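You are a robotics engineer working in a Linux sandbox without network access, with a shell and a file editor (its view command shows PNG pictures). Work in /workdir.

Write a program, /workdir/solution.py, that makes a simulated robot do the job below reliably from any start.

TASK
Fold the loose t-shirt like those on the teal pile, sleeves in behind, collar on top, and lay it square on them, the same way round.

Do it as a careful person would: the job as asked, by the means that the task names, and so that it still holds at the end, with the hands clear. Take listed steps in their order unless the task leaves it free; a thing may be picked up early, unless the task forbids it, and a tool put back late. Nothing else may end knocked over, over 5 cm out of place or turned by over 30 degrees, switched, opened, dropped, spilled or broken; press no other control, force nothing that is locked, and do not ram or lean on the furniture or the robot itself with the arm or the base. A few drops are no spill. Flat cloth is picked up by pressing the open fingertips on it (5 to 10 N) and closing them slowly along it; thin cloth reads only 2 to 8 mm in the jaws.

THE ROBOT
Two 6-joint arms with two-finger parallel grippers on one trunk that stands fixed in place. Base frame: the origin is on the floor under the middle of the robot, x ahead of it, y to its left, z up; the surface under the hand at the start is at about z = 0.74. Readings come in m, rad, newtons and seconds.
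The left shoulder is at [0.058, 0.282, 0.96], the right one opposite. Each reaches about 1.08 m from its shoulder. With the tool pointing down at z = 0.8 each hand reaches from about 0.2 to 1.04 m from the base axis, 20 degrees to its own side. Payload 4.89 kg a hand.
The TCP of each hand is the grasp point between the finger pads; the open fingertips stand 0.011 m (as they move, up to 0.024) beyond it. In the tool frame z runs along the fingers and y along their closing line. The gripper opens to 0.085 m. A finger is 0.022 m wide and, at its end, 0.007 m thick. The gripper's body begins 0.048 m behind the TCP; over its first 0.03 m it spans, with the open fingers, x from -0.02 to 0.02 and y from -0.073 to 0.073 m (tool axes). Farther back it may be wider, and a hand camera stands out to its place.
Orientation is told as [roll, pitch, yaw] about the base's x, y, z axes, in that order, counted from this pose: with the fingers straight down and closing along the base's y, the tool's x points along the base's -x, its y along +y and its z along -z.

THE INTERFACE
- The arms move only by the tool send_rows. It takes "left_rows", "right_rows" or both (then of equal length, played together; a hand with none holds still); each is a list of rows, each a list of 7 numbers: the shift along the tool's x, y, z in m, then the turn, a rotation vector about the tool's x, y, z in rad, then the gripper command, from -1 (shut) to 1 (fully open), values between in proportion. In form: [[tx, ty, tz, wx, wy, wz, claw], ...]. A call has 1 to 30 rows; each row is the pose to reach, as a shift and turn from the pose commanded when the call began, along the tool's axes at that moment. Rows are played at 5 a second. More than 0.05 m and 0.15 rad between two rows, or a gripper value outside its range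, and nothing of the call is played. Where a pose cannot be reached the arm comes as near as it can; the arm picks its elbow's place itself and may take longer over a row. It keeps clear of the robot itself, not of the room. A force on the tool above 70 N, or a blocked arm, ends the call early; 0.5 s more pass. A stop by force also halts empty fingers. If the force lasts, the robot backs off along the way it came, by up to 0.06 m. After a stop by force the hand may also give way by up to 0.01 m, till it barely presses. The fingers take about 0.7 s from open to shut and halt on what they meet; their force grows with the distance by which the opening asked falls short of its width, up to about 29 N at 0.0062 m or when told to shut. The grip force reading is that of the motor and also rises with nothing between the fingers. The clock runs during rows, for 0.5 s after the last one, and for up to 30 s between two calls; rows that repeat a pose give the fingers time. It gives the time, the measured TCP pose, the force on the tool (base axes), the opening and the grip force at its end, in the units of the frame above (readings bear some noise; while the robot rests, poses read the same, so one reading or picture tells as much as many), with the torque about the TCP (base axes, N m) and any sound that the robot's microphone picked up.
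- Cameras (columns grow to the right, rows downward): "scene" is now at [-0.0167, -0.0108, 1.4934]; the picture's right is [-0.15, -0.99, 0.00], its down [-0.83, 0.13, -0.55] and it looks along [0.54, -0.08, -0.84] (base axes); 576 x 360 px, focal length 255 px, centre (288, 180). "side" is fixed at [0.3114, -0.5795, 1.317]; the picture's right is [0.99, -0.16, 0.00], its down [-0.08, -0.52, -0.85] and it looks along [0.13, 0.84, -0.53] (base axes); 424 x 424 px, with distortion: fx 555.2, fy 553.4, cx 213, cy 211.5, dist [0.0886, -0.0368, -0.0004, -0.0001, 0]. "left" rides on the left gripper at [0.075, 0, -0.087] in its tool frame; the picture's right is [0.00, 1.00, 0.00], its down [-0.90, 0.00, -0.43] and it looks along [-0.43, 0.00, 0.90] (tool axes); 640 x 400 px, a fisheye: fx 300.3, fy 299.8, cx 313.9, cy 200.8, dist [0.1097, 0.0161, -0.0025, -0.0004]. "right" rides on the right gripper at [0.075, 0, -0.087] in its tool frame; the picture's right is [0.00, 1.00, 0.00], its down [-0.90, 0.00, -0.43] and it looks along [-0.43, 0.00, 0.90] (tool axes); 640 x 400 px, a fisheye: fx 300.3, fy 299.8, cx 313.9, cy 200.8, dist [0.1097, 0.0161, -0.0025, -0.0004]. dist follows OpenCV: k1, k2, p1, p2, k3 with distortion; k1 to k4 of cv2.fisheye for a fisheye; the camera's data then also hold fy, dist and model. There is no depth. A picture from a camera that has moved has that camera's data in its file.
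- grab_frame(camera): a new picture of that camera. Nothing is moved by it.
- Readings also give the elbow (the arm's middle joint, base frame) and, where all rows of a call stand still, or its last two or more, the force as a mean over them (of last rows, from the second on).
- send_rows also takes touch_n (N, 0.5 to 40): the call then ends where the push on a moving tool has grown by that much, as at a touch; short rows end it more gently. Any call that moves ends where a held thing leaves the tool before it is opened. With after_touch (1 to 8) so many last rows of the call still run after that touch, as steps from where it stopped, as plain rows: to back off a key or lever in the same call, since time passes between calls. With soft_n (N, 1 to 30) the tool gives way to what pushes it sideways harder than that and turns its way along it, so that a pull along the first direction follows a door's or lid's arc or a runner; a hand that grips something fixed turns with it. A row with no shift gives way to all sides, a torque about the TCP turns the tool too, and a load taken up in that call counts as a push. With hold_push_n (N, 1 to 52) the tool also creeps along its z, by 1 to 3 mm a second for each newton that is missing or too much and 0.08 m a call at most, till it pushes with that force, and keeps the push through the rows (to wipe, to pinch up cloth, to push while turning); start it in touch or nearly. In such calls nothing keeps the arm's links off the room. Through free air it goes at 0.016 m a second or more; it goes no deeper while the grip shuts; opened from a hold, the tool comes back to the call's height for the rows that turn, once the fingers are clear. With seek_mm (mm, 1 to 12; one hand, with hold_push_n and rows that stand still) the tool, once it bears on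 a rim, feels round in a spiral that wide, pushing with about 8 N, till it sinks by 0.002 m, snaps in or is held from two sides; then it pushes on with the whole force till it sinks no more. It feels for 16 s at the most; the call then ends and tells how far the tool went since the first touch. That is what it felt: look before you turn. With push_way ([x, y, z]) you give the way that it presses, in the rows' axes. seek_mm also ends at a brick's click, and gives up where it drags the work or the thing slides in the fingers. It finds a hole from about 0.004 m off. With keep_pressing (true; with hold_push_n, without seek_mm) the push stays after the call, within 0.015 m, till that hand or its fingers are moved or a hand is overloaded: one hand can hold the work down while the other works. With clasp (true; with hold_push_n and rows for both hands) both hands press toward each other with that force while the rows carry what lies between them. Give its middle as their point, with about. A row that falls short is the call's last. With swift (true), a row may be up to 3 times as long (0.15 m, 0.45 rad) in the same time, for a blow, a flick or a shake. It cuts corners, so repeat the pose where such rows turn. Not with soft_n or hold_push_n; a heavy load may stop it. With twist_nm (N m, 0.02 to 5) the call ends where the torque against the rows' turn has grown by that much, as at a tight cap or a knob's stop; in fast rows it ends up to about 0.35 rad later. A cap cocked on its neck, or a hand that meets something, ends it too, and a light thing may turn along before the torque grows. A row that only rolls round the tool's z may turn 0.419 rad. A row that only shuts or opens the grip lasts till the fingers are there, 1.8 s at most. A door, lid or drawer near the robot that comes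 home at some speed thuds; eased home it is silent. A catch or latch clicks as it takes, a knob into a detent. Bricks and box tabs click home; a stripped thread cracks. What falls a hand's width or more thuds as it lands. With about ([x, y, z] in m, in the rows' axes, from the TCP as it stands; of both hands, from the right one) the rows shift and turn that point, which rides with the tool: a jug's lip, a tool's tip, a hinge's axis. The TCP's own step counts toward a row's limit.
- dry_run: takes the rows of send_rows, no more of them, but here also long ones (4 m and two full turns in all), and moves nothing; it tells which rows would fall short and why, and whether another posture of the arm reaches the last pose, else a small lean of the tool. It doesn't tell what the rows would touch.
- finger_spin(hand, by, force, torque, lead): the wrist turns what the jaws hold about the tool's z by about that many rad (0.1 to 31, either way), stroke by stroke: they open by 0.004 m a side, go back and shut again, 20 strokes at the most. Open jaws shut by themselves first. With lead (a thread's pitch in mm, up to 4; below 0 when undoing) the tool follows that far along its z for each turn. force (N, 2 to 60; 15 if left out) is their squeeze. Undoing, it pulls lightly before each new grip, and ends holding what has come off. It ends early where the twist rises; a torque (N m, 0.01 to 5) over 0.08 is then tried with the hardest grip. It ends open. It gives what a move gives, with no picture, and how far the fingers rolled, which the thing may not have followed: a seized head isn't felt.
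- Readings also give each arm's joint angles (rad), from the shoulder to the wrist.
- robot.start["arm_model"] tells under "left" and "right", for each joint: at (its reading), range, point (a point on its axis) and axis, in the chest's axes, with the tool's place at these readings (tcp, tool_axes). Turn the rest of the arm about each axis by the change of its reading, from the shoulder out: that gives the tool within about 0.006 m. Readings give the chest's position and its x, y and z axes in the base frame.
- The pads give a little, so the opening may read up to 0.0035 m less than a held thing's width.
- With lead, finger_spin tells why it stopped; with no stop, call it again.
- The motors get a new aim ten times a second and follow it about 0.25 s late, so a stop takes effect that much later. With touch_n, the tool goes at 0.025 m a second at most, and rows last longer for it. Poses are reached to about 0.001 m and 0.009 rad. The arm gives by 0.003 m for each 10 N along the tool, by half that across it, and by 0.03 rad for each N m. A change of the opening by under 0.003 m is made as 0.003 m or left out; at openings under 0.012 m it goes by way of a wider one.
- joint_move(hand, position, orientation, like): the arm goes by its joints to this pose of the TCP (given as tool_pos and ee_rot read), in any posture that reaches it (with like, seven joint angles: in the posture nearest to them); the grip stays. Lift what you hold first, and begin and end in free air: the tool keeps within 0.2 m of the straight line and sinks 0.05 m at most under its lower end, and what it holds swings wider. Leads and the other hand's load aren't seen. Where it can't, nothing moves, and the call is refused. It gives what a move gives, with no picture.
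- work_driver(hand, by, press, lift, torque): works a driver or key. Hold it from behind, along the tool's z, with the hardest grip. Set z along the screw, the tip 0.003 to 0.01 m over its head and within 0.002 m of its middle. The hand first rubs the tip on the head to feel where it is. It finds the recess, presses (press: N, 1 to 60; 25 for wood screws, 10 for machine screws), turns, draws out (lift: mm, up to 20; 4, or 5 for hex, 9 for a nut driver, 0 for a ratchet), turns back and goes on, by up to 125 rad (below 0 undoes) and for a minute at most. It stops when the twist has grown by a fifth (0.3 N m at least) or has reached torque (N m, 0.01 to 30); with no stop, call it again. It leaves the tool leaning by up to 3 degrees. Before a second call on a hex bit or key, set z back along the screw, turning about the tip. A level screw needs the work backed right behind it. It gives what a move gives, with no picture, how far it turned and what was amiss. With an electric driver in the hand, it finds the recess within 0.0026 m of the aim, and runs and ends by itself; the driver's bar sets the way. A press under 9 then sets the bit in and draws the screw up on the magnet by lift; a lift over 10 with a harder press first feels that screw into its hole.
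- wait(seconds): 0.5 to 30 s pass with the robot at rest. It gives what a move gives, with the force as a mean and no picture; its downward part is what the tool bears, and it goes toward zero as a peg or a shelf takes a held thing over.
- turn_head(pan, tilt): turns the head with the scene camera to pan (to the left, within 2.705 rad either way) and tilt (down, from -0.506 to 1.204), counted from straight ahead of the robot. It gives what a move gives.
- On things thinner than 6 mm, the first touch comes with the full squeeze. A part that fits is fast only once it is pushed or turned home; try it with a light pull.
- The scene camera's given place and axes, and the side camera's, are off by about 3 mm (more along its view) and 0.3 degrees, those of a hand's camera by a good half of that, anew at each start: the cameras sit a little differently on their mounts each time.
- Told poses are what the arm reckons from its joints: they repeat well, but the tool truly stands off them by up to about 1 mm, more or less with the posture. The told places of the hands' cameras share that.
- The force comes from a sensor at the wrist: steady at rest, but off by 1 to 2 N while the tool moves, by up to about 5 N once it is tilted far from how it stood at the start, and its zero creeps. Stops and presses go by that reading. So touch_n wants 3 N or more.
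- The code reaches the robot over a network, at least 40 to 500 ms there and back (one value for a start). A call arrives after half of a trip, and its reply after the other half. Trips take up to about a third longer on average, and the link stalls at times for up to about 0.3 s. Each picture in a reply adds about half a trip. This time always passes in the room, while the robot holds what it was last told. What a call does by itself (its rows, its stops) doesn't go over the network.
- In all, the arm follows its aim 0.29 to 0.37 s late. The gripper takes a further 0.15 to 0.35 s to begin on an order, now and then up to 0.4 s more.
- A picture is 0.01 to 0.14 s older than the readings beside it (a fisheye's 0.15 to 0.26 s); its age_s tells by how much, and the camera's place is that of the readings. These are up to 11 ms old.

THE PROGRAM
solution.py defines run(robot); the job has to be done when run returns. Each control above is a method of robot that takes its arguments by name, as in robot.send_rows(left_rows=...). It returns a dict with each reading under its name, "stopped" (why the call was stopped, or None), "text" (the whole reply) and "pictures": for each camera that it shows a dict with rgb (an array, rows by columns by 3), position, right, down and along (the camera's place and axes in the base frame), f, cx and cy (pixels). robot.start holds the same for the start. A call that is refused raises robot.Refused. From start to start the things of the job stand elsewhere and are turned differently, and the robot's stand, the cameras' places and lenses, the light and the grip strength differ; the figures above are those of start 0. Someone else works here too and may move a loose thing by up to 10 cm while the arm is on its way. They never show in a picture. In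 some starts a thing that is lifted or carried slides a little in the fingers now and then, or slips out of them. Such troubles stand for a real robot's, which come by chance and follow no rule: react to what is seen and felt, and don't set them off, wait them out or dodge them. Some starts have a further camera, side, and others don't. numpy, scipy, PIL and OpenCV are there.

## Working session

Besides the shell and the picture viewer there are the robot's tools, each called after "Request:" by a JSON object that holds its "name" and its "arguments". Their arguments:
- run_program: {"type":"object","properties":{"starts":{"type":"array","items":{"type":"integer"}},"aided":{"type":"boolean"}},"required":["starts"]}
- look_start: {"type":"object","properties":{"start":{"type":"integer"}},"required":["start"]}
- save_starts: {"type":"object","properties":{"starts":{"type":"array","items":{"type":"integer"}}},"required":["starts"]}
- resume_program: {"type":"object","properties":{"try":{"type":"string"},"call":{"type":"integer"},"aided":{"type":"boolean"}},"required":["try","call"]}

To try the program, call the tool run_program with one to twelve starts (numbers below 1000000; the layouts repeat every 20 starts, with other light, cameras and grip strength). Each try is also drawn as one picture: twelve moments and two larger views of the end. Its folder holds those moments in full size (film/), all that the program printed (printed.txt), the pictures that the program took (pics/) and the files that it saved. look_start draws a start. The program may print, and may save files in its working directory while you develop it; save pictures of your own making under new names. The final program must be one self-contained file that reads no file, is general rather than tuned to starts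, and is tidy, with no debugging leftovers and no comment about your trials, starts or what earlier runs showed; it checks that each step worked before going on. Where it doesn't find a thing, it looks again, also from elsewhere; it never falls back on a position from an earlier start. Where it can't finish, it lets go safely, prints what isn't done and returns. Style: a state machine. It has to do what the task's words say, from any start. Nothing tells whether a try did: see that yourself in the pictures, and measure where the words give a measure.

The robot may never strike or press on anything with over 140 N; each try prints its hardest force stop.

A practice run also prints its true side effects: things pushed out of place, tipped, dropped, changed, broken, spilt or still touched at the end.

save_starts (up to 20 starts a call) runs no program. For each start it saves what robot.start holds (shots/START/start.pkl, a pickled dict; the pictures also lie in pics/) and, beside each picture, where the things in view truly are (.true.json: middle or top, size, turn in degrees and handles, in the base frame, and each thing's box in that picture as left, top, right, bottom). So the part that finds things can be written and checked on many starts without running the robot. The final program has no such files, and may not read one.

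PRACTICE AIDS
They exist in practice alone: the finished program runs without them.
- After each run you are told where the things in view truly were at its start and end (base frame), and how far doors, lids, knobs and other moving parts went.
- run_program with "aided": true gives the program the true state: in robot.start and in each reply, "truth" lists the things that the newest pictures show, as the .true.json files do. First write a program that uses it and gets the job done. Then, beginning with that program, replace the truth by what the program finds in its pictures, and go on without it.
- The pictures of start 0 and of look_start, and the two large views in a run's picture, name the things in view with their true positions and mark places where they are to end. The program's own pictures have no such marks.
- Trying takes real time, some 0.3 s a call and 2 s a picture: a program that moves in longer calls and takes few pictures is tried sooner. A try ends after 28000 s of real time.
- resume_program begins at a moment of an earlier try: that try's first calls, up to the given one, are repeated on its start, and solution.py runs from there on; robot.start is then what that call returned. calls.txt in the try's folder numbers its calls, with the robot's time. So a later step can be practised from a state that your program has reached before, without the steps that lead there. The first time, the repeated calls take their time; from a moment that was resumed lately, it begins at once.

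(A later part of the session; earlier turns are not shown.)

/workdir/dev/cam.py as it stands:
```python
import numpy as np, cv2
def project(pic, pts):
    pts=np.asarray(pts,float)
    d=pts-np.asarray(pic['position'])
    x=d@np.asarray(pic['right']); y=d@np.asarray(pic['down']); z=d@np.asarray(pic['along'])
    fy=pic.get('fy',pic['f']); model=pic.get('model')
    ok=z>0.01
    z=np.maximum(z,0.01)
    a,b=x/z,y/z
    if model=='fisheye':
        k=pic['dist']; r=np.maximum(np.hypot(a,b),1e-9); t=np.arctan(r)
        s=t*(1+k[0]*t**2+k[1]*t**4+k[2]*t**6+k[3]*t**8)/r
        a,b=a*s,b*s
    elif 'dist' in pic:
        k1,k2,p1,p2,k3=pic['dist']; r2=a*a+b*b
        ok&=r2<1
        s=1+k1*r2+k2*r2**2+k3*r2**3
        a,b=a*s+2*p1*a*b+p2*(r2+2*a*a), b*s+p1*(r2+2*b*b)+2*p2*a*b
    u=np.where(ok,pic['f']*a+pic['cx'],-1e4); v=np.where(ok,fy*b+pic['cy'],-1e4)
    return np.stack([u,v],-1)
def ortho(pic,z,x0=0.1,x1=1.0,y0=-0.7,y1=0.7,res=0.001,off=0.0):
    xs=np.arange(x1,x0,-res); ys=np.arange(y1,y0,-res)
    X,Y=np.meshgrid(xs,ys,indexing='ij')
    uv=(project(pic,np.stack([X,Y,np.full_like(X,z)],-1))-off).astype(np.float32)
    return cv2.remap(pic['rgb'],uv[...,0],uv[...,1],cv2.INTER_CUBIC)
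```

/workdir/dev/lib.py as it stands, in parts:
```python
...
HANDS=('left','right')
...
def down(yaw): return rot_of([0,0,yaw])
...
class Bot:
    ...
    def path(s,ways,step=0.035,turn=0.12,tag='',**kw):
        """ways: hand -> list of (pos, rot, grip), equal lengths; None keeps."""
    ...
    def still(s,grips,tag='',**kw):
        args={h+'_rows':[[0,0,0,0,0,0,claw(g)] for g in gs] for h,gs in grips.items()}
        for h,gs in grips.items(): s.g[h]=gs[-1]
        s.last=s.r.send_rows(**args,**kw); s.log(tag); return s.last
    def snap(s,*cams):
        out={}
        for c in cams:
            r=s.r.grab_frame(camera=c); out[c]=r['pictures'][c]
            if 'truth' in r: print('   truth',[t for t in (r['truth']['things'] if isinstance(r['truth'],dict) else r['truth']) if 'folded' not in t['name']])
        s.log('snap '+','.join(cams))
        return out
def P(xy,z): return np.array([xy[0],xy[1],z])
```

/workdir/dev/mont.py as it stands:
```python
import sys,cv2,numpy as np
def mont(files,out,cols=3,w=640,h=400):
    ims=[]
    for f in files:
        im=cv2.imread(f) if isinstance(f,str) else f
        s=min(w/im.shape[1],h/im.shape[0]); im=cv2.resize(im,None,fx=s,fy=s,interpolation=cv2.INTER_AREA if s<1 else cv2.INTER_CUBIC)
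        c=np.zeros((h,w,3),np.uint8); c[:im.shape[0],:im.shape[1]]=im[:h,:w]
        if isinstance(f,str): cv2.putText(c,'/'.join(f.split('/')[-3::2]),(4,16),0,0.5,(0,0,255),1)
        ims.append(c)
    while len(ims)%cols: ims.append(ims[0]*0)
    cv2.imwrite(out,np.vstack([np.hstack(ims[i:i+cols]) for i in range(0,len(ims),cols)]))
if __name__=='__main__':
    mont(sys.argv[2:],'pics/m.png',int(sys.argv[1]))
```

View /workdir/pics/m.png

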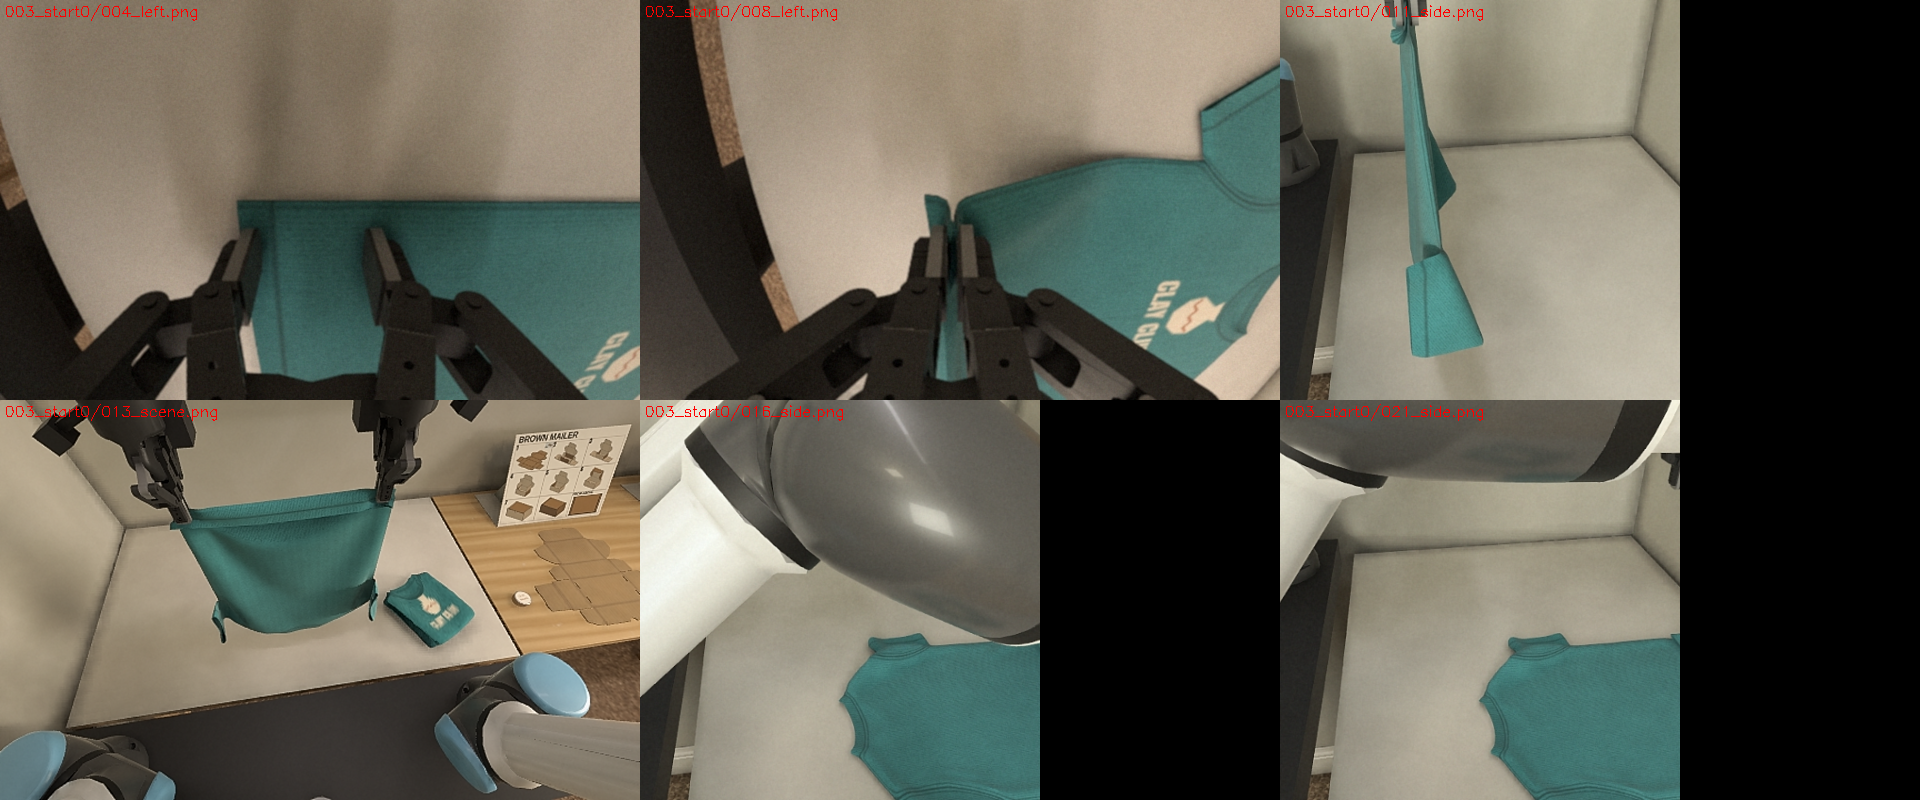

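Request:
{"name": "run_program", "arguments": {"starts": [0,18]}}

```text
start 0: the program ran to its end; ended at 21 s after 13 calls; force stops 0; side effects: none; picture: runs/004_start0/film.png
truly, at the start (base frame, m): teal t-shirt middle [0.539, -0.014, 0.742], its own corners (two of the hem, then the upper outer ends) [[0.309, 0.154, 0.742], [0.306, -0.179, 0.742], [0.652, -0.267, 0.743], [0.656, 0.237, 0.743]], the middle of its top edge [0.742, -0.015, 0.742], 100% lying open; folded teal t-shirt middle [0.374, -0.401, 0.771], turned -61.0 degrees; folded teal t-shirt middle [0.376, -0.393, 0.75], turned -63.0 degrees
truly, at the end (base frame, m): teal t-shirt middle [0.539, -0.014, 0.742], its own corners (two of the hem, then the upper outer ends) [[0.309, 0.154, 0.742], [0.306, -0.179, 0.742], [0.652, -0.267, 0.743], [0.656, 0.237, 0.743]], the middle of its top edge [0.742, -0.015, 0.742], 100% lying open; folded teal t-shirt middle [0.374, -0.401, 0.771], turned -61.0 degrees; folded teal t-shirt middle [0.376, -0.393, 0.75], turned -63.0 degrees
               t=2.4 wall=2 | l [0.3996 0.2998 0.9996] F[-0.3  0.9 -0.1] w=0.0852 gf=0.1 | r [ 0.3995 -0.2995  0.9999] F[0.  0.2 0.2] w=0.0852 gf=0.0 
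[]
snap scene     t=2.4 wall=3 | l [0.3996 0.2998 0.9996] F[-0.3  0.9 -0.1] w=0.0852 gf=0.1 | r [ 0.3995 -0.2995  0.9999] F[0.  0.2 0.2] w=0.0852 gf=0.0 
[]
snap scene     t=2.4 wall=5 | l [0.3996 0.2998 0.9996] F[-0.3  0.9 -0.1] w=0.0852 gf=0.1 | r [ 0.3995 -0.2995  0.9999] F[0.  0.2 0.2] w=0.0852 gf=0.0 
[]
snap scene     t=2.4 wall=7 | l [0.3996 0.2998 0.9996] F[-0.3  0.9 -0.1] w=0.0852 gf=0.1 | r [ 0.3995 -0.2995  0.9999] F[0.  0.2 0.2] w=0.0852 gf=0.0 
[]
snap scene     t=2.4 wall=10 | l [0.3996 0.2998 0.9996] F[-0.3  0.9 -0.1] w=0.0852 gf=0.1 | r [ 0.3995 -0.2995  0.9999] F[0.  0.2 0.2] w=0.0852 gf=0.0 
[]
snap scene     t=2.4 wall=12 | l [0.3996 0.2998 0.9996] F[-0.3  0.9 -0.1] w=0.0852 gf=0.1 | r [ 0.3995 -0.2995  0.9999] F[0.  0.2 0.2] w=0.0852 gf=0.0 
[]
snap scene     t=2.4 wall=15 | l [0.3996 0.2998 0.9996] F[-0.3  0.9 -0.1] w=0.0852 gf=0.1 | r [ 0.3995 -0.2995  0.9999] F[0.  0.2 0.2] w=0.0852 gf=0.0

start 18: the program ran to its end; ended at 20 s after 13 calls; force stops 0; side effects: none; picture: runs/004_start18/film.png
truly, at the start (base frame, m): teal t-shirt middle [0.633, 0.099, 0.742], its own corners (two of the hem, then the upper outer ends) [[0.381, 0.233, 0.742], [0.426, -0.097, 0.742], [0.781, -0.136, 0.743], [0.713, 0.365, 0.743]], the middle of its top edge [0.834, 0.126, 0.742], 100% lying open; folded teal t-shirt middle [0.544, -0.336, 0.771], turned -93.0 degrees; folded teal t-shirt middle [0.55, -0.33, 0.75], turned -96.0 degrees
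truly, at the end (base frame, m): teal t-shirt middle [0.633, 0.099, 0.742], its own corners (two of the hem, then the upper outer ends) [[0.381, 0.233, 0.742], [0.426, -0.097, 0.742], [0.781, -0.136, 0.743], [0.713, 0.365, 0.743]], the middle of its top edge [0.834, 0.126, 0.742], 100% lying open; folded teal t-shirt middle [0.544, -0.336, 0.771], turned -93.0 degrees; folded teal t-shirt middle [0.55, -0.33, 0.75], turned -96.0 degrees; bead tin middle [0.46, -0.655, 0.749], turned -82.0 degrees
               t=2.2 wall=1 | l [0.4004 0.3002 0.9994] F[ 0.4  0.3 -0.2] w=0.0853 gf=0.1 | r [ 0.3996 -0.3004  0.9996] F[ 0.4 -0.3 -0.3] w=0.0853 gf=0.1 
[]
snap scene     t=2.2 wall=3 | l [0.4004 0.3002 0.9994] F[ 0.4  0.3 -0.2] w=0.0853 gf=0.1 | r [ 0.3996 -0.3004  0.9996] F[ 0.4 -0.3 -0.3] w=0.0853 gf=0.1 
[]
snap scene     t=2.2 wall=4 | l [0.4004 0.3002 0.9994] F[ 0.4  0.3 -0.2] w=0.0853 gf=0.1 | r [ 0.3996 -0.3004  0.9996] F[ 0.4 -0.3 -0.3] w=0.0853 gf=0.1 
[]
snap scene     t=2.2 wall=6 | l [0.4004 0.3002 0.9994] F[ 0.4  0.3 -0.2] w=0.0853 gf=0.1 | r [ 0.3996 -0.3004  0.9996] F[ 0.4 -0.3 -0.3] w=0.0853 gf=0.1 
[]
snap scene     t=2.2 wall=8 | l [0.4004 0.3002 0.9994] F[ 0.4  0.3 -0.2] w=0.0853 gf=0.1 | r [ 0.3996 -0.3004  0.9996] F[ 0.4 -0.3 -0.3] w=0.0853 gf=0.1 
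[]
snap scene     t=2.2 wall=11 | l [0.4004 0.3002 0.9994] F[ 0.4  0.3 -0.2] w=0.0853 gf=0.1 | r [ 0.3996 -0.3004  0.9996] F[ 0.4 -0.3 -0.3] w=0.0853 gf=0.1 
[]
snap scene     t=2.2 wall=13 | l [0.4004 0.3002 0.9994] F[ 0.4  0.3 -0.2] w=0.0853 gf=0.1 | r [ 0.3996 -0.3004  0.9996] F[ 0.4 -0.3 -0.3] w=0.0853 gf=0.1
```

```bash
cd /workdir; ls runs/004_start0/pics/*scene.png; python3 dev/mont.py 3 $(ls runs/004_start0/pics/*scene.png | tail -6) $(ls runs/004_start18/pics/*scene.png | tail -6)
```

```text
runs/004_start0/pics/000_scene.png
runs/004_start0/pics/003_scene.png
runs/004_start0/pics/005_scene.png
runs/004_start0/pics/007_scene.png
runs/004_start0/pics/009_scene.png
runs/004_start0/pics/011_scene.png
runs/004_start0/pics/013_scene.png
```

View /workdir/pics/m.png

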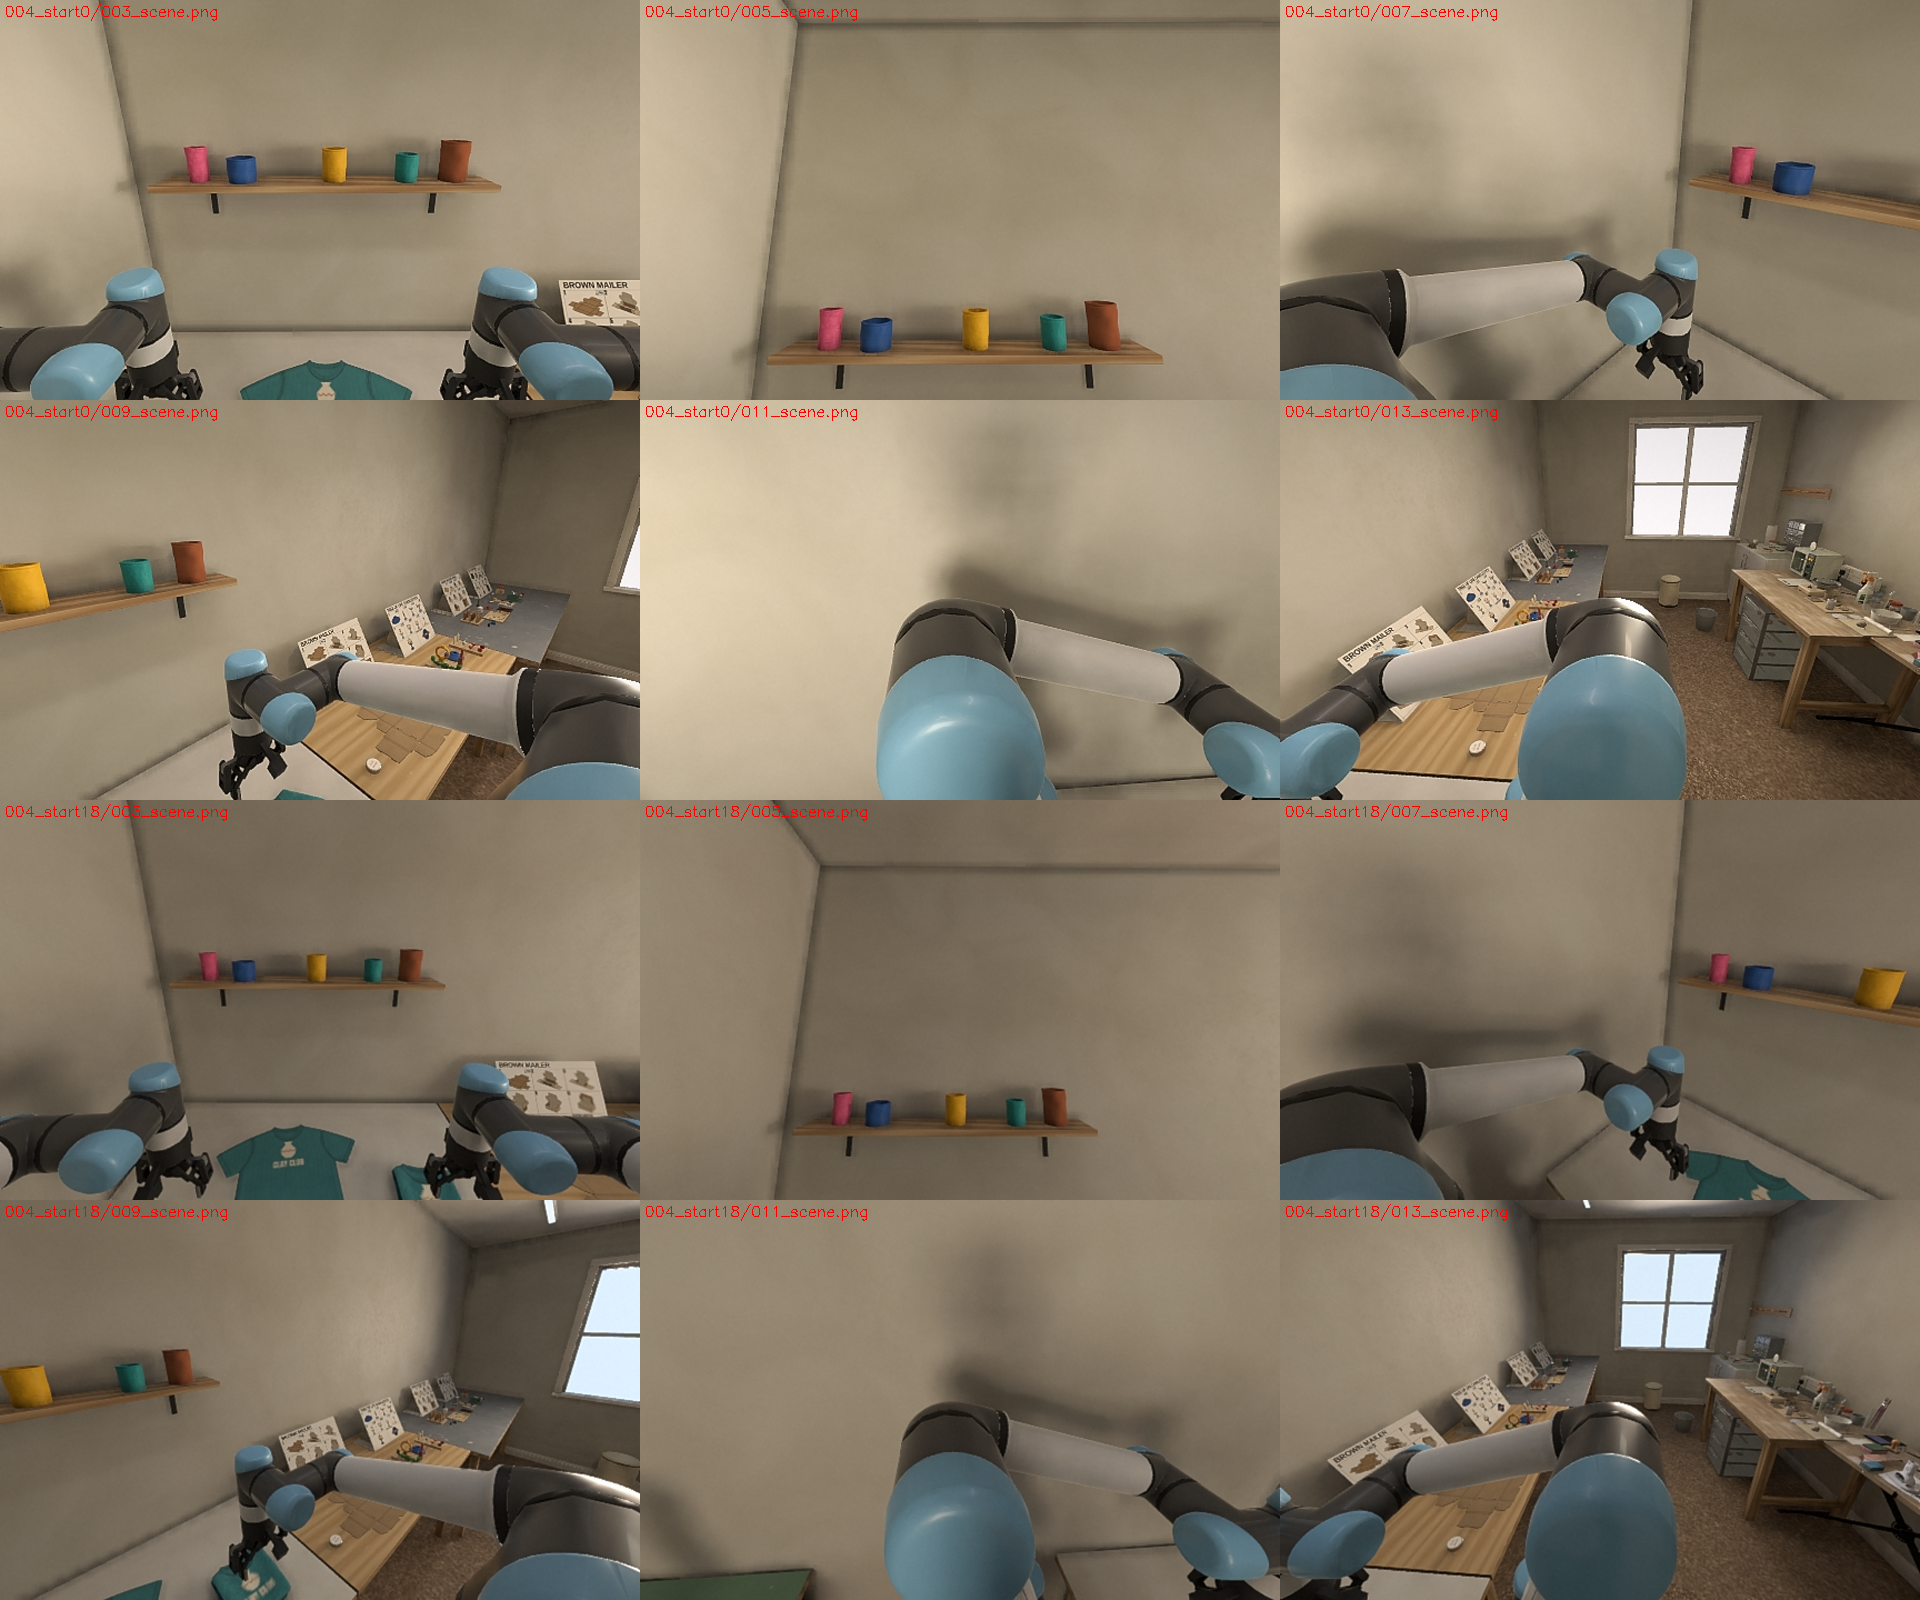

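```bash
cd /workdir; cat >> dev/lib.py <<'EOF'
Z=0.74; TIP=0.024
def things(r):
    T=r['truth']; return T['things'] if isinstance(T,dict) else T
def frame0(r):
    sh=[t for t in things(r) if t['name']=='teal t-shirt'][0]
    c=np.array(sh['own_corners'])[:,:2]; hem=(c[0]+c[1])/2; u=np.array(sh['neck'][:2])-hem; u/=np.linalg.norm(u)
    return hem,u,np.array([-u[1],u[0]])
def lean(yaw,d,a):
    """tool down with yaw, its top leaning by a toward horizontal direction d"""
    return Rot.from_rotvec(a*np.array([-d[1],d[0],0]))*down(yaw)
def tcp(xy,h,R,z=Z): return P(xy,z+h)-R.apply([0,0,TIP])
def pinch(b,pts,yaws,W=0.03,F=7,n=6,z=Z):
    b.path({h:[(P(pts[h],z+0.11),down(yaws[h]),W),(P(pts[h],z+TIP+0.008),None,None)] for h in pts},step=0.045,turn=0.14,tag='approach')
    b.still({h:[W]*5 for h in pts},tag='press',hold_push_n=F)
    b.still({h:list(np.linspace(W,0,n+1)[1:])+[0] for h in pts},tag='close',hold_push_n=F)
def park(b):
    b.path({'left':[(np.array([0.56,0.27,1.0]),down(0),None)],'right':[(np.array([0.56,-0.27,1.0]),down(0),None)]},step=0.045,turn=0.14,tag='park')
def tr(b,fr=None):
    r=b.r.grab_frame(camera='scene')
    for t in things(r):
        if t['name']=='teal t-shirt':
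            if fr is None or 'own_corners' not in t: print('   TRUTH',t)
            else:
                hem,u,v=fr; f=lambda p:[int(round(1000*x)) for x in ((np.array(p[:2])-hem)@u,(np.array(p[:2])-hem)@v,p[2]-Z)]
                print('   TRUTH own',[f(p) for p in t['own_corners']],'neck',f(t['neck']),'hull',[f(p) for p in t['corners']],'top',t['top_z'],{k:t[k] for k in t if k not in('own_corners','neck','corners','top_z','name','box','centre')})
EOF
sed -i "/if 'truth' in r: print/d" dev/lib.py
cat > dev/e3.py <<'EOF'
def side_fold(b,fr,s,f=0.09):
    hem,u,v=fr; yaw=np.arctan2(u[1],u[0]); o=s*v
    near,far=('right','left') if s>0 else ('left','right')
    pts={near:hem+0.02*u+f*o, far:hem+0.415*u+f*o}
    pinch(b,pts,{h:yaw for h in HANDS})
    pts[near]=pts[near]-0.002*u; pts[far]=pts[far]+0.002*u
    def way(L): return {h:[(tcp(pts[h]+y*o,z,lean(yaw,o,a)),lean(yaw,o,a),None) for y,z,a in L] for h in HANDS}
    b.path(way([(-0.01,0.03,0),(-0.06,0.11,0),(-0.17,0.17,0)]),step=0.025,tag='lift')
    b.snap(near); tr(b,fr)
    b.path(way([(-0.15,0.13,0),(-0.09,0.06,0.3)]),step=0.02,tag='lay1')
    b.snap(near); tr(b,fr)
    b.path(way([(-0.05,0.025,0.5),(-0.012,0.008,0.6)]),step=0.015,tag='lay2')
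    b.snap(near); tr(b,fr)
    b.still({h:[0.02,0.02] for h in HANDS},tag='open')
    b.path(way([(0.015,0.035,0.6),(0.02,0.12,0.2)]),step=0.025,tag='up')
    park(b); b.snap('left','right'); tr(b,fr)
def run(robot):
    b=Bot(robot); fr=frame0(robot.start); print(fr)
    side_fold(b,fr,1)
    side_fold(b,fr,-1)
EOF
cat dev/cam.py dev/lib.py dev/e3.py > solution.py
```

```text
(no output)
```

Request:
{"name": "run_program", "arguments": {"starts": [0], "aided": true}}

```text
start 0: the program ran to its end; ended at 73 s after 36 calls; force stops 0; side effects: none; picture: runs/005_start0/film.png
truly, at the start (base frame, m): teal t-shirt middle [0.539, -0.014, 0.742], its own corners (two of the hem, then the upper outer ends) [[0.309, 0.154, 0.742], [0.306, -0.179, 0.742], [0.652, -0.267, 0.743], [0.656, 0.237, 0.743]], the middle of its top edge [0.742, -0.015, 0.742], 100% lying open; folded teal t-shirt middle [0.374, -0.401, 0.771], turned -61.0 degrees; folded teal t-shirt middle [0.376, -0.393, 0.75], turned -63.0 degrees
truly, at the end (base frame, m): teal t-shirt middle [0.541, -0.011, 0.749], its own corners (two of the hem, then the upper outer ends) [[0.312, 0.009, 0.742], [0.309, -0.046, 0.742], [0.649, 0.023, 0.745], [0.651, -0.063, 0.741]], the middle of its top edge [0.741, -0.003, 0.75], 51% lying open; folded teal t-shirt middle [0.374, -0.401, 0.771], turned -61.0 degrees; folded teal t-shirt middle [0.376, -0.393, 0.75], turned -63.0 degrees
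0.722  -0.1055  0.7656] F[-2.4 -0.7  8.5] w=0.0296 gf=0.4 
close          t=51.0 wall=174 | l [ 0.3266 -0.1035  0.7666] F[-1.6  1.9  7.3] w=0.0048 gf=7.8 | r [ 0.7225 -0.1058  0.7663] F[-0.6  1.5  7.3] w=0.0044 gf=6.3 
lift           t=54.5 wall=197 | l [0.3241 0.0675 0.9317] F[0.2 0.9 0.8] w=0.0048 gf=7.4 | r [0.7242 0.0658 0.9297] F[-0.4  0.4 -1.4] w=0.0036 gf=3.7 
snap left      t=54.5 wall=200 | l [0.3241 0.0675 0.9317] F[0.2 0.9 0.8] w=0.0048 gf=7.4 | r [0.7242 0.0658 0.9297] F[-0.4  0.4 -1.4] w=0.0036 gf=3.7 
   TRUTH own [[2, 22, 2], [-1, 64, 122], [344, 50, 27], [344, -49, 1]] neck [432, 72, 71] hull [[2, 22, 2], [344, -49, 1], [448, 83, 124], [6, 102, 2]] top 0.919 {'lies_open': 0.27}
lay1           t=58.4 wall=223 | l [ 0.3266 -0.0198  0.8233] F[0.  1.7 0.4] w=0.0048 gf=7.5 | r [ 0.7249 -0.0226  0.824 ] F[-0.5  0.1 -1.2] w=0.0036 gf=3.8 
snap left      t=58.4 wall=227 | l [ 0.3266 -0.0198  0.8233] F[0.  1.7 0.4] w=0.0048 gf=7.5 | r [ 0.7249 -0.0226  0.824 ] F[-0.5  0.1 -1.2] w=0.0036 gf=3.8 
   TRUTH own [[4, 22, 2], [1, 1, 13], [343, 37, 5], [344, -49, 1]] neck [432, 73, 14] hull [[2, -5, 23], [430, 0, 57], [423, 89, 1], [7, 100, 8]] top 0.811 {'lies_open': 0.33}
lay2           t=62.0 wall=249 | l [ 0.3247 -0.1043  0.7684] F[ 1.3  2.1 -0.3] w=0.0048 gf=7.4 | r [ 0.7238 -0.1057  0.7675] F[-0.3 -0.5 -0.6] w=0.0036 gf=3.8 
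snap left      t=62.0 wall=251 | l [ 0.3247 -0.1043  0.7684] F[ 1.3  2.1 -0.3] w=0.0048 gf=7.4 | r [ 0.7238 -0.1057  0.7675] F[-0.3 -0.5 -0.6] w=0.0036 gf=3.8 
   TRUTH own [[3, 22, 1], [0, -36, 2], [342, 37, 5], [344, -49, 1]] neck [433, 11, 9] hull [[6, 95, 12], [2, -85, 17], [425, -81, 11], [422, 89, 1]] top 0.772 {'lies_open': 0.51}
open           t=65.1 wall=262 | l [ 0.3248 -0.104   0.7682] F[0.9 2.9 1.2] w=0.0196 gf=0.1 | r [ 0.7236 -0.1062  0.7676] F[0.5 0.1 0.7] w=0.0196 gf=0.0 
up             t=67.3 wall=265 | l [ 0.3244 -0.1275  0.8836] F[-0.8  1.3  0.4] w=0.0196 gf=0.0 | r [ 0.724  -0.1297  0.8834] F[ 0.2 -0.7 -0.9] w=0.0196 gf=0.0 
park           t=70.7 wall=267 | l [0.5611 0.2697 0.9985] F[-0.7  0.3  0.7] w=0.0196 gf=0.0 | r [ 0.5608 -0.2704  0.9991] F[-0.3  0.7 -0.4] w=0.0196 gf=0.1 
snap left,right t=70.7 wall=269 | l [0.5611 0.2697 0.9985] F[-0.7  0.3  0.7] w=0.0196 gf=0.0 | r [ 0.5608 -0.2704  0.9991] F[-0.3  0.7 -0.4] w=0.0196 gf=0.1 
   TRUTH own [[4, 22, 2], [2, -33, 2], [341, 37, 5], [344, -49, 1]] neck [433, 12, 10] hull [[5, 94, 12], [4, -88, 11], [422, -83, 9], [422, 89, 1]] top 0.772 {'lies_open': 0.51}
```

```bash
cd /workdir; r=runs/005_start0; grep  TRUTH $r/printed.txt | cut -c1-260; ls $r/pics/*.png | tail -n +5 | tr '\n' ' '; python3 dev/mont.py 3 $(ls $r/pics/*_left.png $r/pics/*_right.png | grep -v /000_ | sort) $(ls $r/pics/*scene.png | tail -1) $(ls $r/pics/*scene.png | tail -4 | head -1)
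```

```text
   TRUTH own [[-1, -72, 112], [-1, -154, 2], [346, -242, 2], [345, -59, 15]] neck [433, -77, 82] hull [[-1, -154, 2], [346, -242, 2], [442, -61, 39], [0, -60, 7]] top 0.914 {'lies_open': 0.36}
   TRUTH own [[1, -25, 11], [-1, -153, 2], [346, -242, 3], [345, -48, 1]] neck [434, -18, 11] hull [[-1, -153, 2], [346, -242, 3], [431, 1, 64], [-2, 0, 59]] top 0.808 {'lies_open': 0.54}
   TRUTH own [[-1, 23, 2], [-1, -153, 2], [346, -242, 2], [345, -48, 1]] neck [434, -2, 11] hull [[0, 79, 6], [-1, -153, 2], [346, -242, 2], [430, 80, 10]] top 0.766 {'lies_open': 0.75}
   TRUTH own [[3, 22, 2], [0, -152, 2], [346, -242, 2], [345, -48, 1]] neck [434, -3, 11] hull [[0, -152, 2], [346, -242, 2], [425, 84, 7], [7, 87, 10]] top 0.767 {'lies_open': 0.74}
   TRUTH own [[2, 22, 2], [-1, 64, 122], [344, 50, 27], [344, -49, 1]] neck [432, 72, 71] hull [[2, 22, 2], [344, -49, 1], [448, 83, 124], [6, 102, 2]] top 0.919 {'lies_open': 0.27}
   TRUTH own [[4, 22, 2], [1, 1, 13], [343, 37, 5], [344, -49, 1]] neck [432, 73, 14] hull [[2, -5, 23], [430, 0, 57], [423, 89, 1], [7, 100, 8]] top 0.811 {'lies_open': 0.33}
   TRUTH own [[3, 22, 1], [0, -36, 2], [342, 37, 5], [344, -49, 1]] neck [433, 11, 9] hull [[6, 95, 12], [2, -85, 17], [425, -81, 11], [422, 89, 1]] top 0.772 {'lies_open': 0.51}
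   TRUTH own [[4, 22, 2], [2, -33, 2], [341, 37, 5], [344, -49, 1]] neck [433, 12, 10] hull [[5, 94, 12], [4, -88, 11], [422, -83, 9], [422, 89, 1]] top 0.772 {'lies_open': 0.51}
runs/005_start0/pics/007_right.png runs/005_start0/pics/008_scene.png runs/005_start0/pics/010_right.png runs/005_start0/pics/011_scene.png runs/005_start0/pics/013_right.png runs/005_start0/pics/014_scene.png runs/005_start0/pics/019_left.png runs/005_start0/pics/020_right.png runs/005_start0/pics/021_scene.png runs/005_start0/pics/028_left.png runs/005_start0/pics/029_scene.png runs/005_start0/pics/031_left.png runs/005_start0/pics/032_scene.png runs/005_start0/pics/034_left.png runs/005_start0/pics/035_scene.png runs/005_start0/pics/040_left.png runs/005_start0/pics/041_right.png runs/005_start0/pics/042_scene.png 
```

View /workdir/pics/m.png

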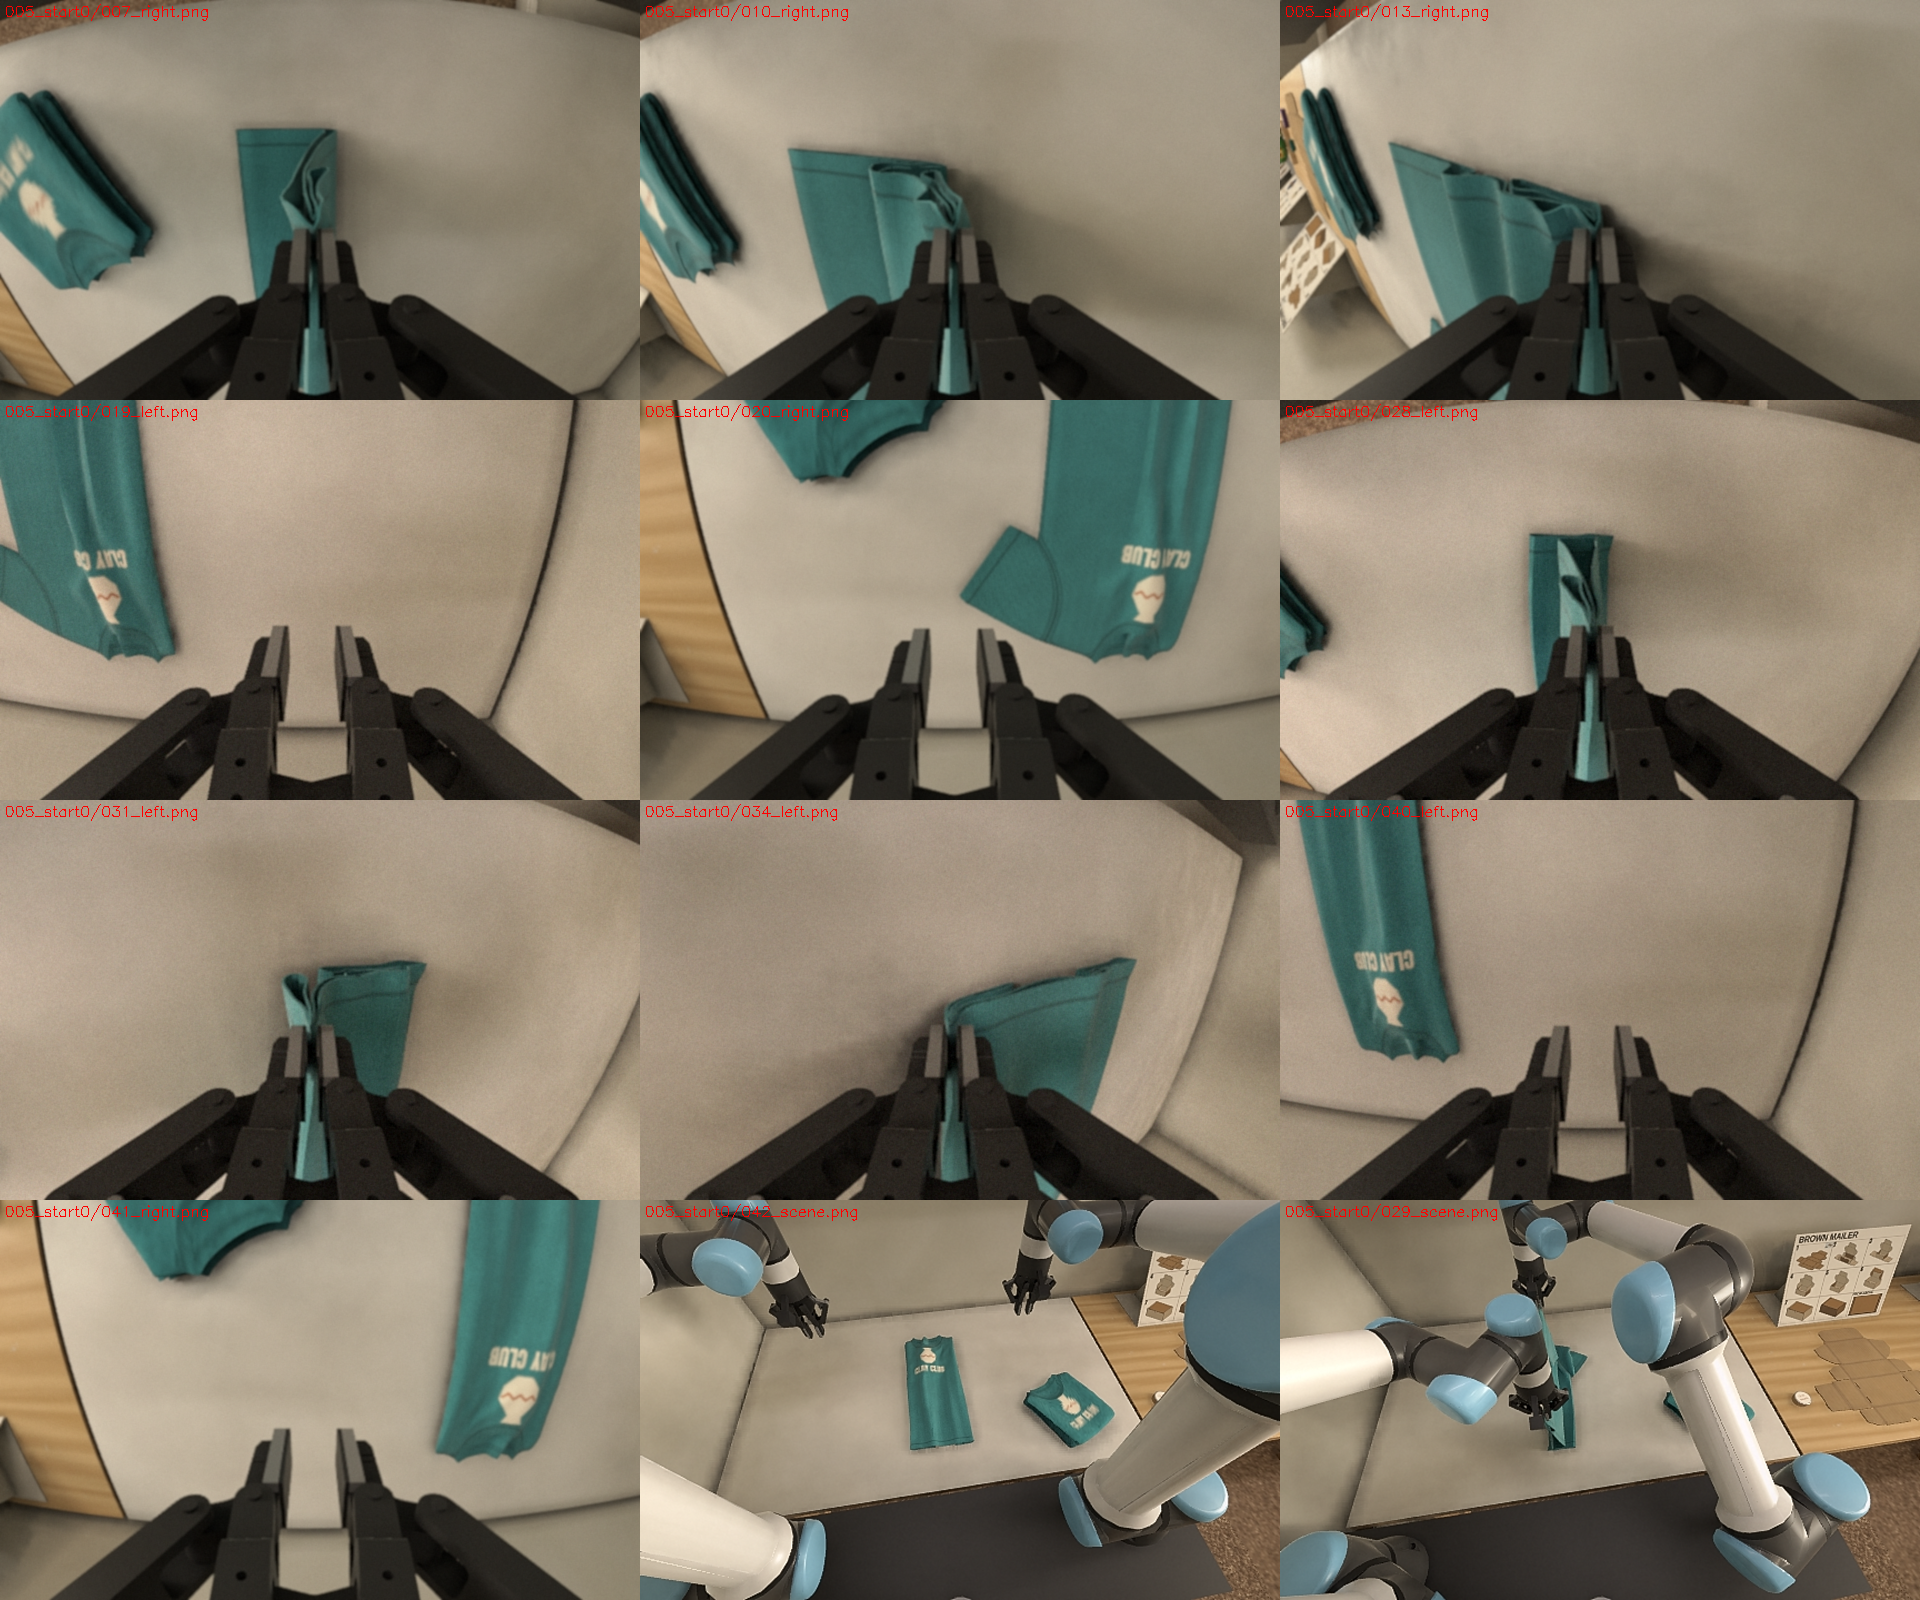

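```bash
cd /workdir; cat > dev/e4.py <<'EOF'
def side_fold(b,fr,s,f=0.09,over=0.015):
    hem,u,v=fr; yaw=np.arctan2(u[1],u[0]); o=s*v
    near,far=('right','left') if s>0 else ('left','right')
    pts={near:hem+0.02*u+f*o, far:hem+0.415*u+f*o}
    pinch(b,pts,{h:yaw for h in HANDS})
    pts[near]=pts[near]-0.002*u; pts[far]=pts[far]+0.002*u
    def way(L): return {h:[(tcp(pts[h]+y*o,z,lean(yaw,o,a)),lean(yaw,o,a),None) for y,z,a in L] for h in HANDS}
    b.path(way([(-0.01,0.03,0),(-0.06,0.11,0),(-0.15,0.17,0),(-0.13,0.14,0),(-0.07,0.07,0.3),(-0.03,0.03,0.5),(over,0.008,0.6)]),step=0.025,tag='fold')
    b.still({h:[0.02] for h in HANDS},tag='open')
    b.path(way([(over+0.027,0.035,0.6),(over+0.03,0.12,0.2)]),step=0.025,tag='up')
    park(b); tr(b,fr)
def cur_frame(b,fr):
    hem,u,v=fr
    sh=[t for t in things(b.r.grab_frame(camera='scene')) if t['name']=='teal t-shirt'][0]
    return hem+v*((np.array(sh['neck'][:2])-hem)@v),u,v
def view(b,c,yaw=0):
    b.path({'right':[(P(c+np.array([0.0,0]),0.98),lean(yaw,[-np.cos(yaw),-np.sin(yaw)],-0.3),0.085)]},step=0.045,turn=0.14,tag='view'); b.snap('right')
def half(b,fr,pile,s=0.212,lat=0.07):
    hem,u,v=fr; yaw=np.arctan2(u[1],u[0]); sg={'left':1,'right':-1}
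    c=hem+s*u
    pinch(b,{h:c+sg[h]*lat*v for h in HANDS},{h:yaw-sg[h]*np.pi/2 for h in HANDS})
    def way(c,yaw,L):
        u=np.array([np.cos(yaw),np.sin(yaw)]); v=np.array([-u[1],u[0]])
        return {h:[(tcp(c+x*u+sg[h]*(lat+0.001)*v,z,lean(yaw-sg[h]*np.pi/2,-u,a)),lean(yaw-sg[h]*np.pi/2,-u,a),None) for x,z,a in L] for h in HANDS}
    b.path(way(c,yaw,[(0,0.31,0)]),step=0.025,tag='lift'); b.snap('side','left'); tr(b,fr)
    py=np.radians(pile['yaw']+90); pu=np.array([np.cos(py),np.sin(py)]); pc=np.array(pile['centre'][:2]); e=pc-0.1145*pu; H=0.041
    pf=(e,pu,np.array([-pu[1],pu[0]]))
    b.path(way(e,py,[(0.28,0.31,0)]),step=0.025,tag='carry'); tr(b,pf)
    b.path(way(e,py,[(0.28,H+0.22,0),(0.20,H+0.16,0),(0.10,H+0.08,0.1)]),step=0.02,tag='lay1'); b.snap('left'); tr(b,pf)
    b.path(way(e,py,[(0.05,H+0.035,0.2),(0.012,H+0.015,0.2)]),step=0.015,tag='lay2'); b.snap('left'); tr(b,pf)
    b.still({h:[0.025] for h in HANDS},tag='open')
    b.path(way(e,py,[(0.0,H+0.045,0.2),(0.03,H+0.15,0)]),step=0.02,tag='up')
    park(b); tr(b,pf)
    view(b,pc)
def run(robot):
    b=Bot(robot); fr=frame0(robot.start)
    pile=max([t for t in things(robot.start) if 'folded' in t['name']],key=lambda t:t['centre'][2])
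    side_fold(b,fr,1)
    side_fold(b,cur_frame(b,fr),-1,over=0.025); b.snap('right')
    half(b,cur_frame(b,fr),pile)
EOF
cat dev/cam.py dev/lib.py dev/e4.py > solution.py
```

```text
(no output)
```

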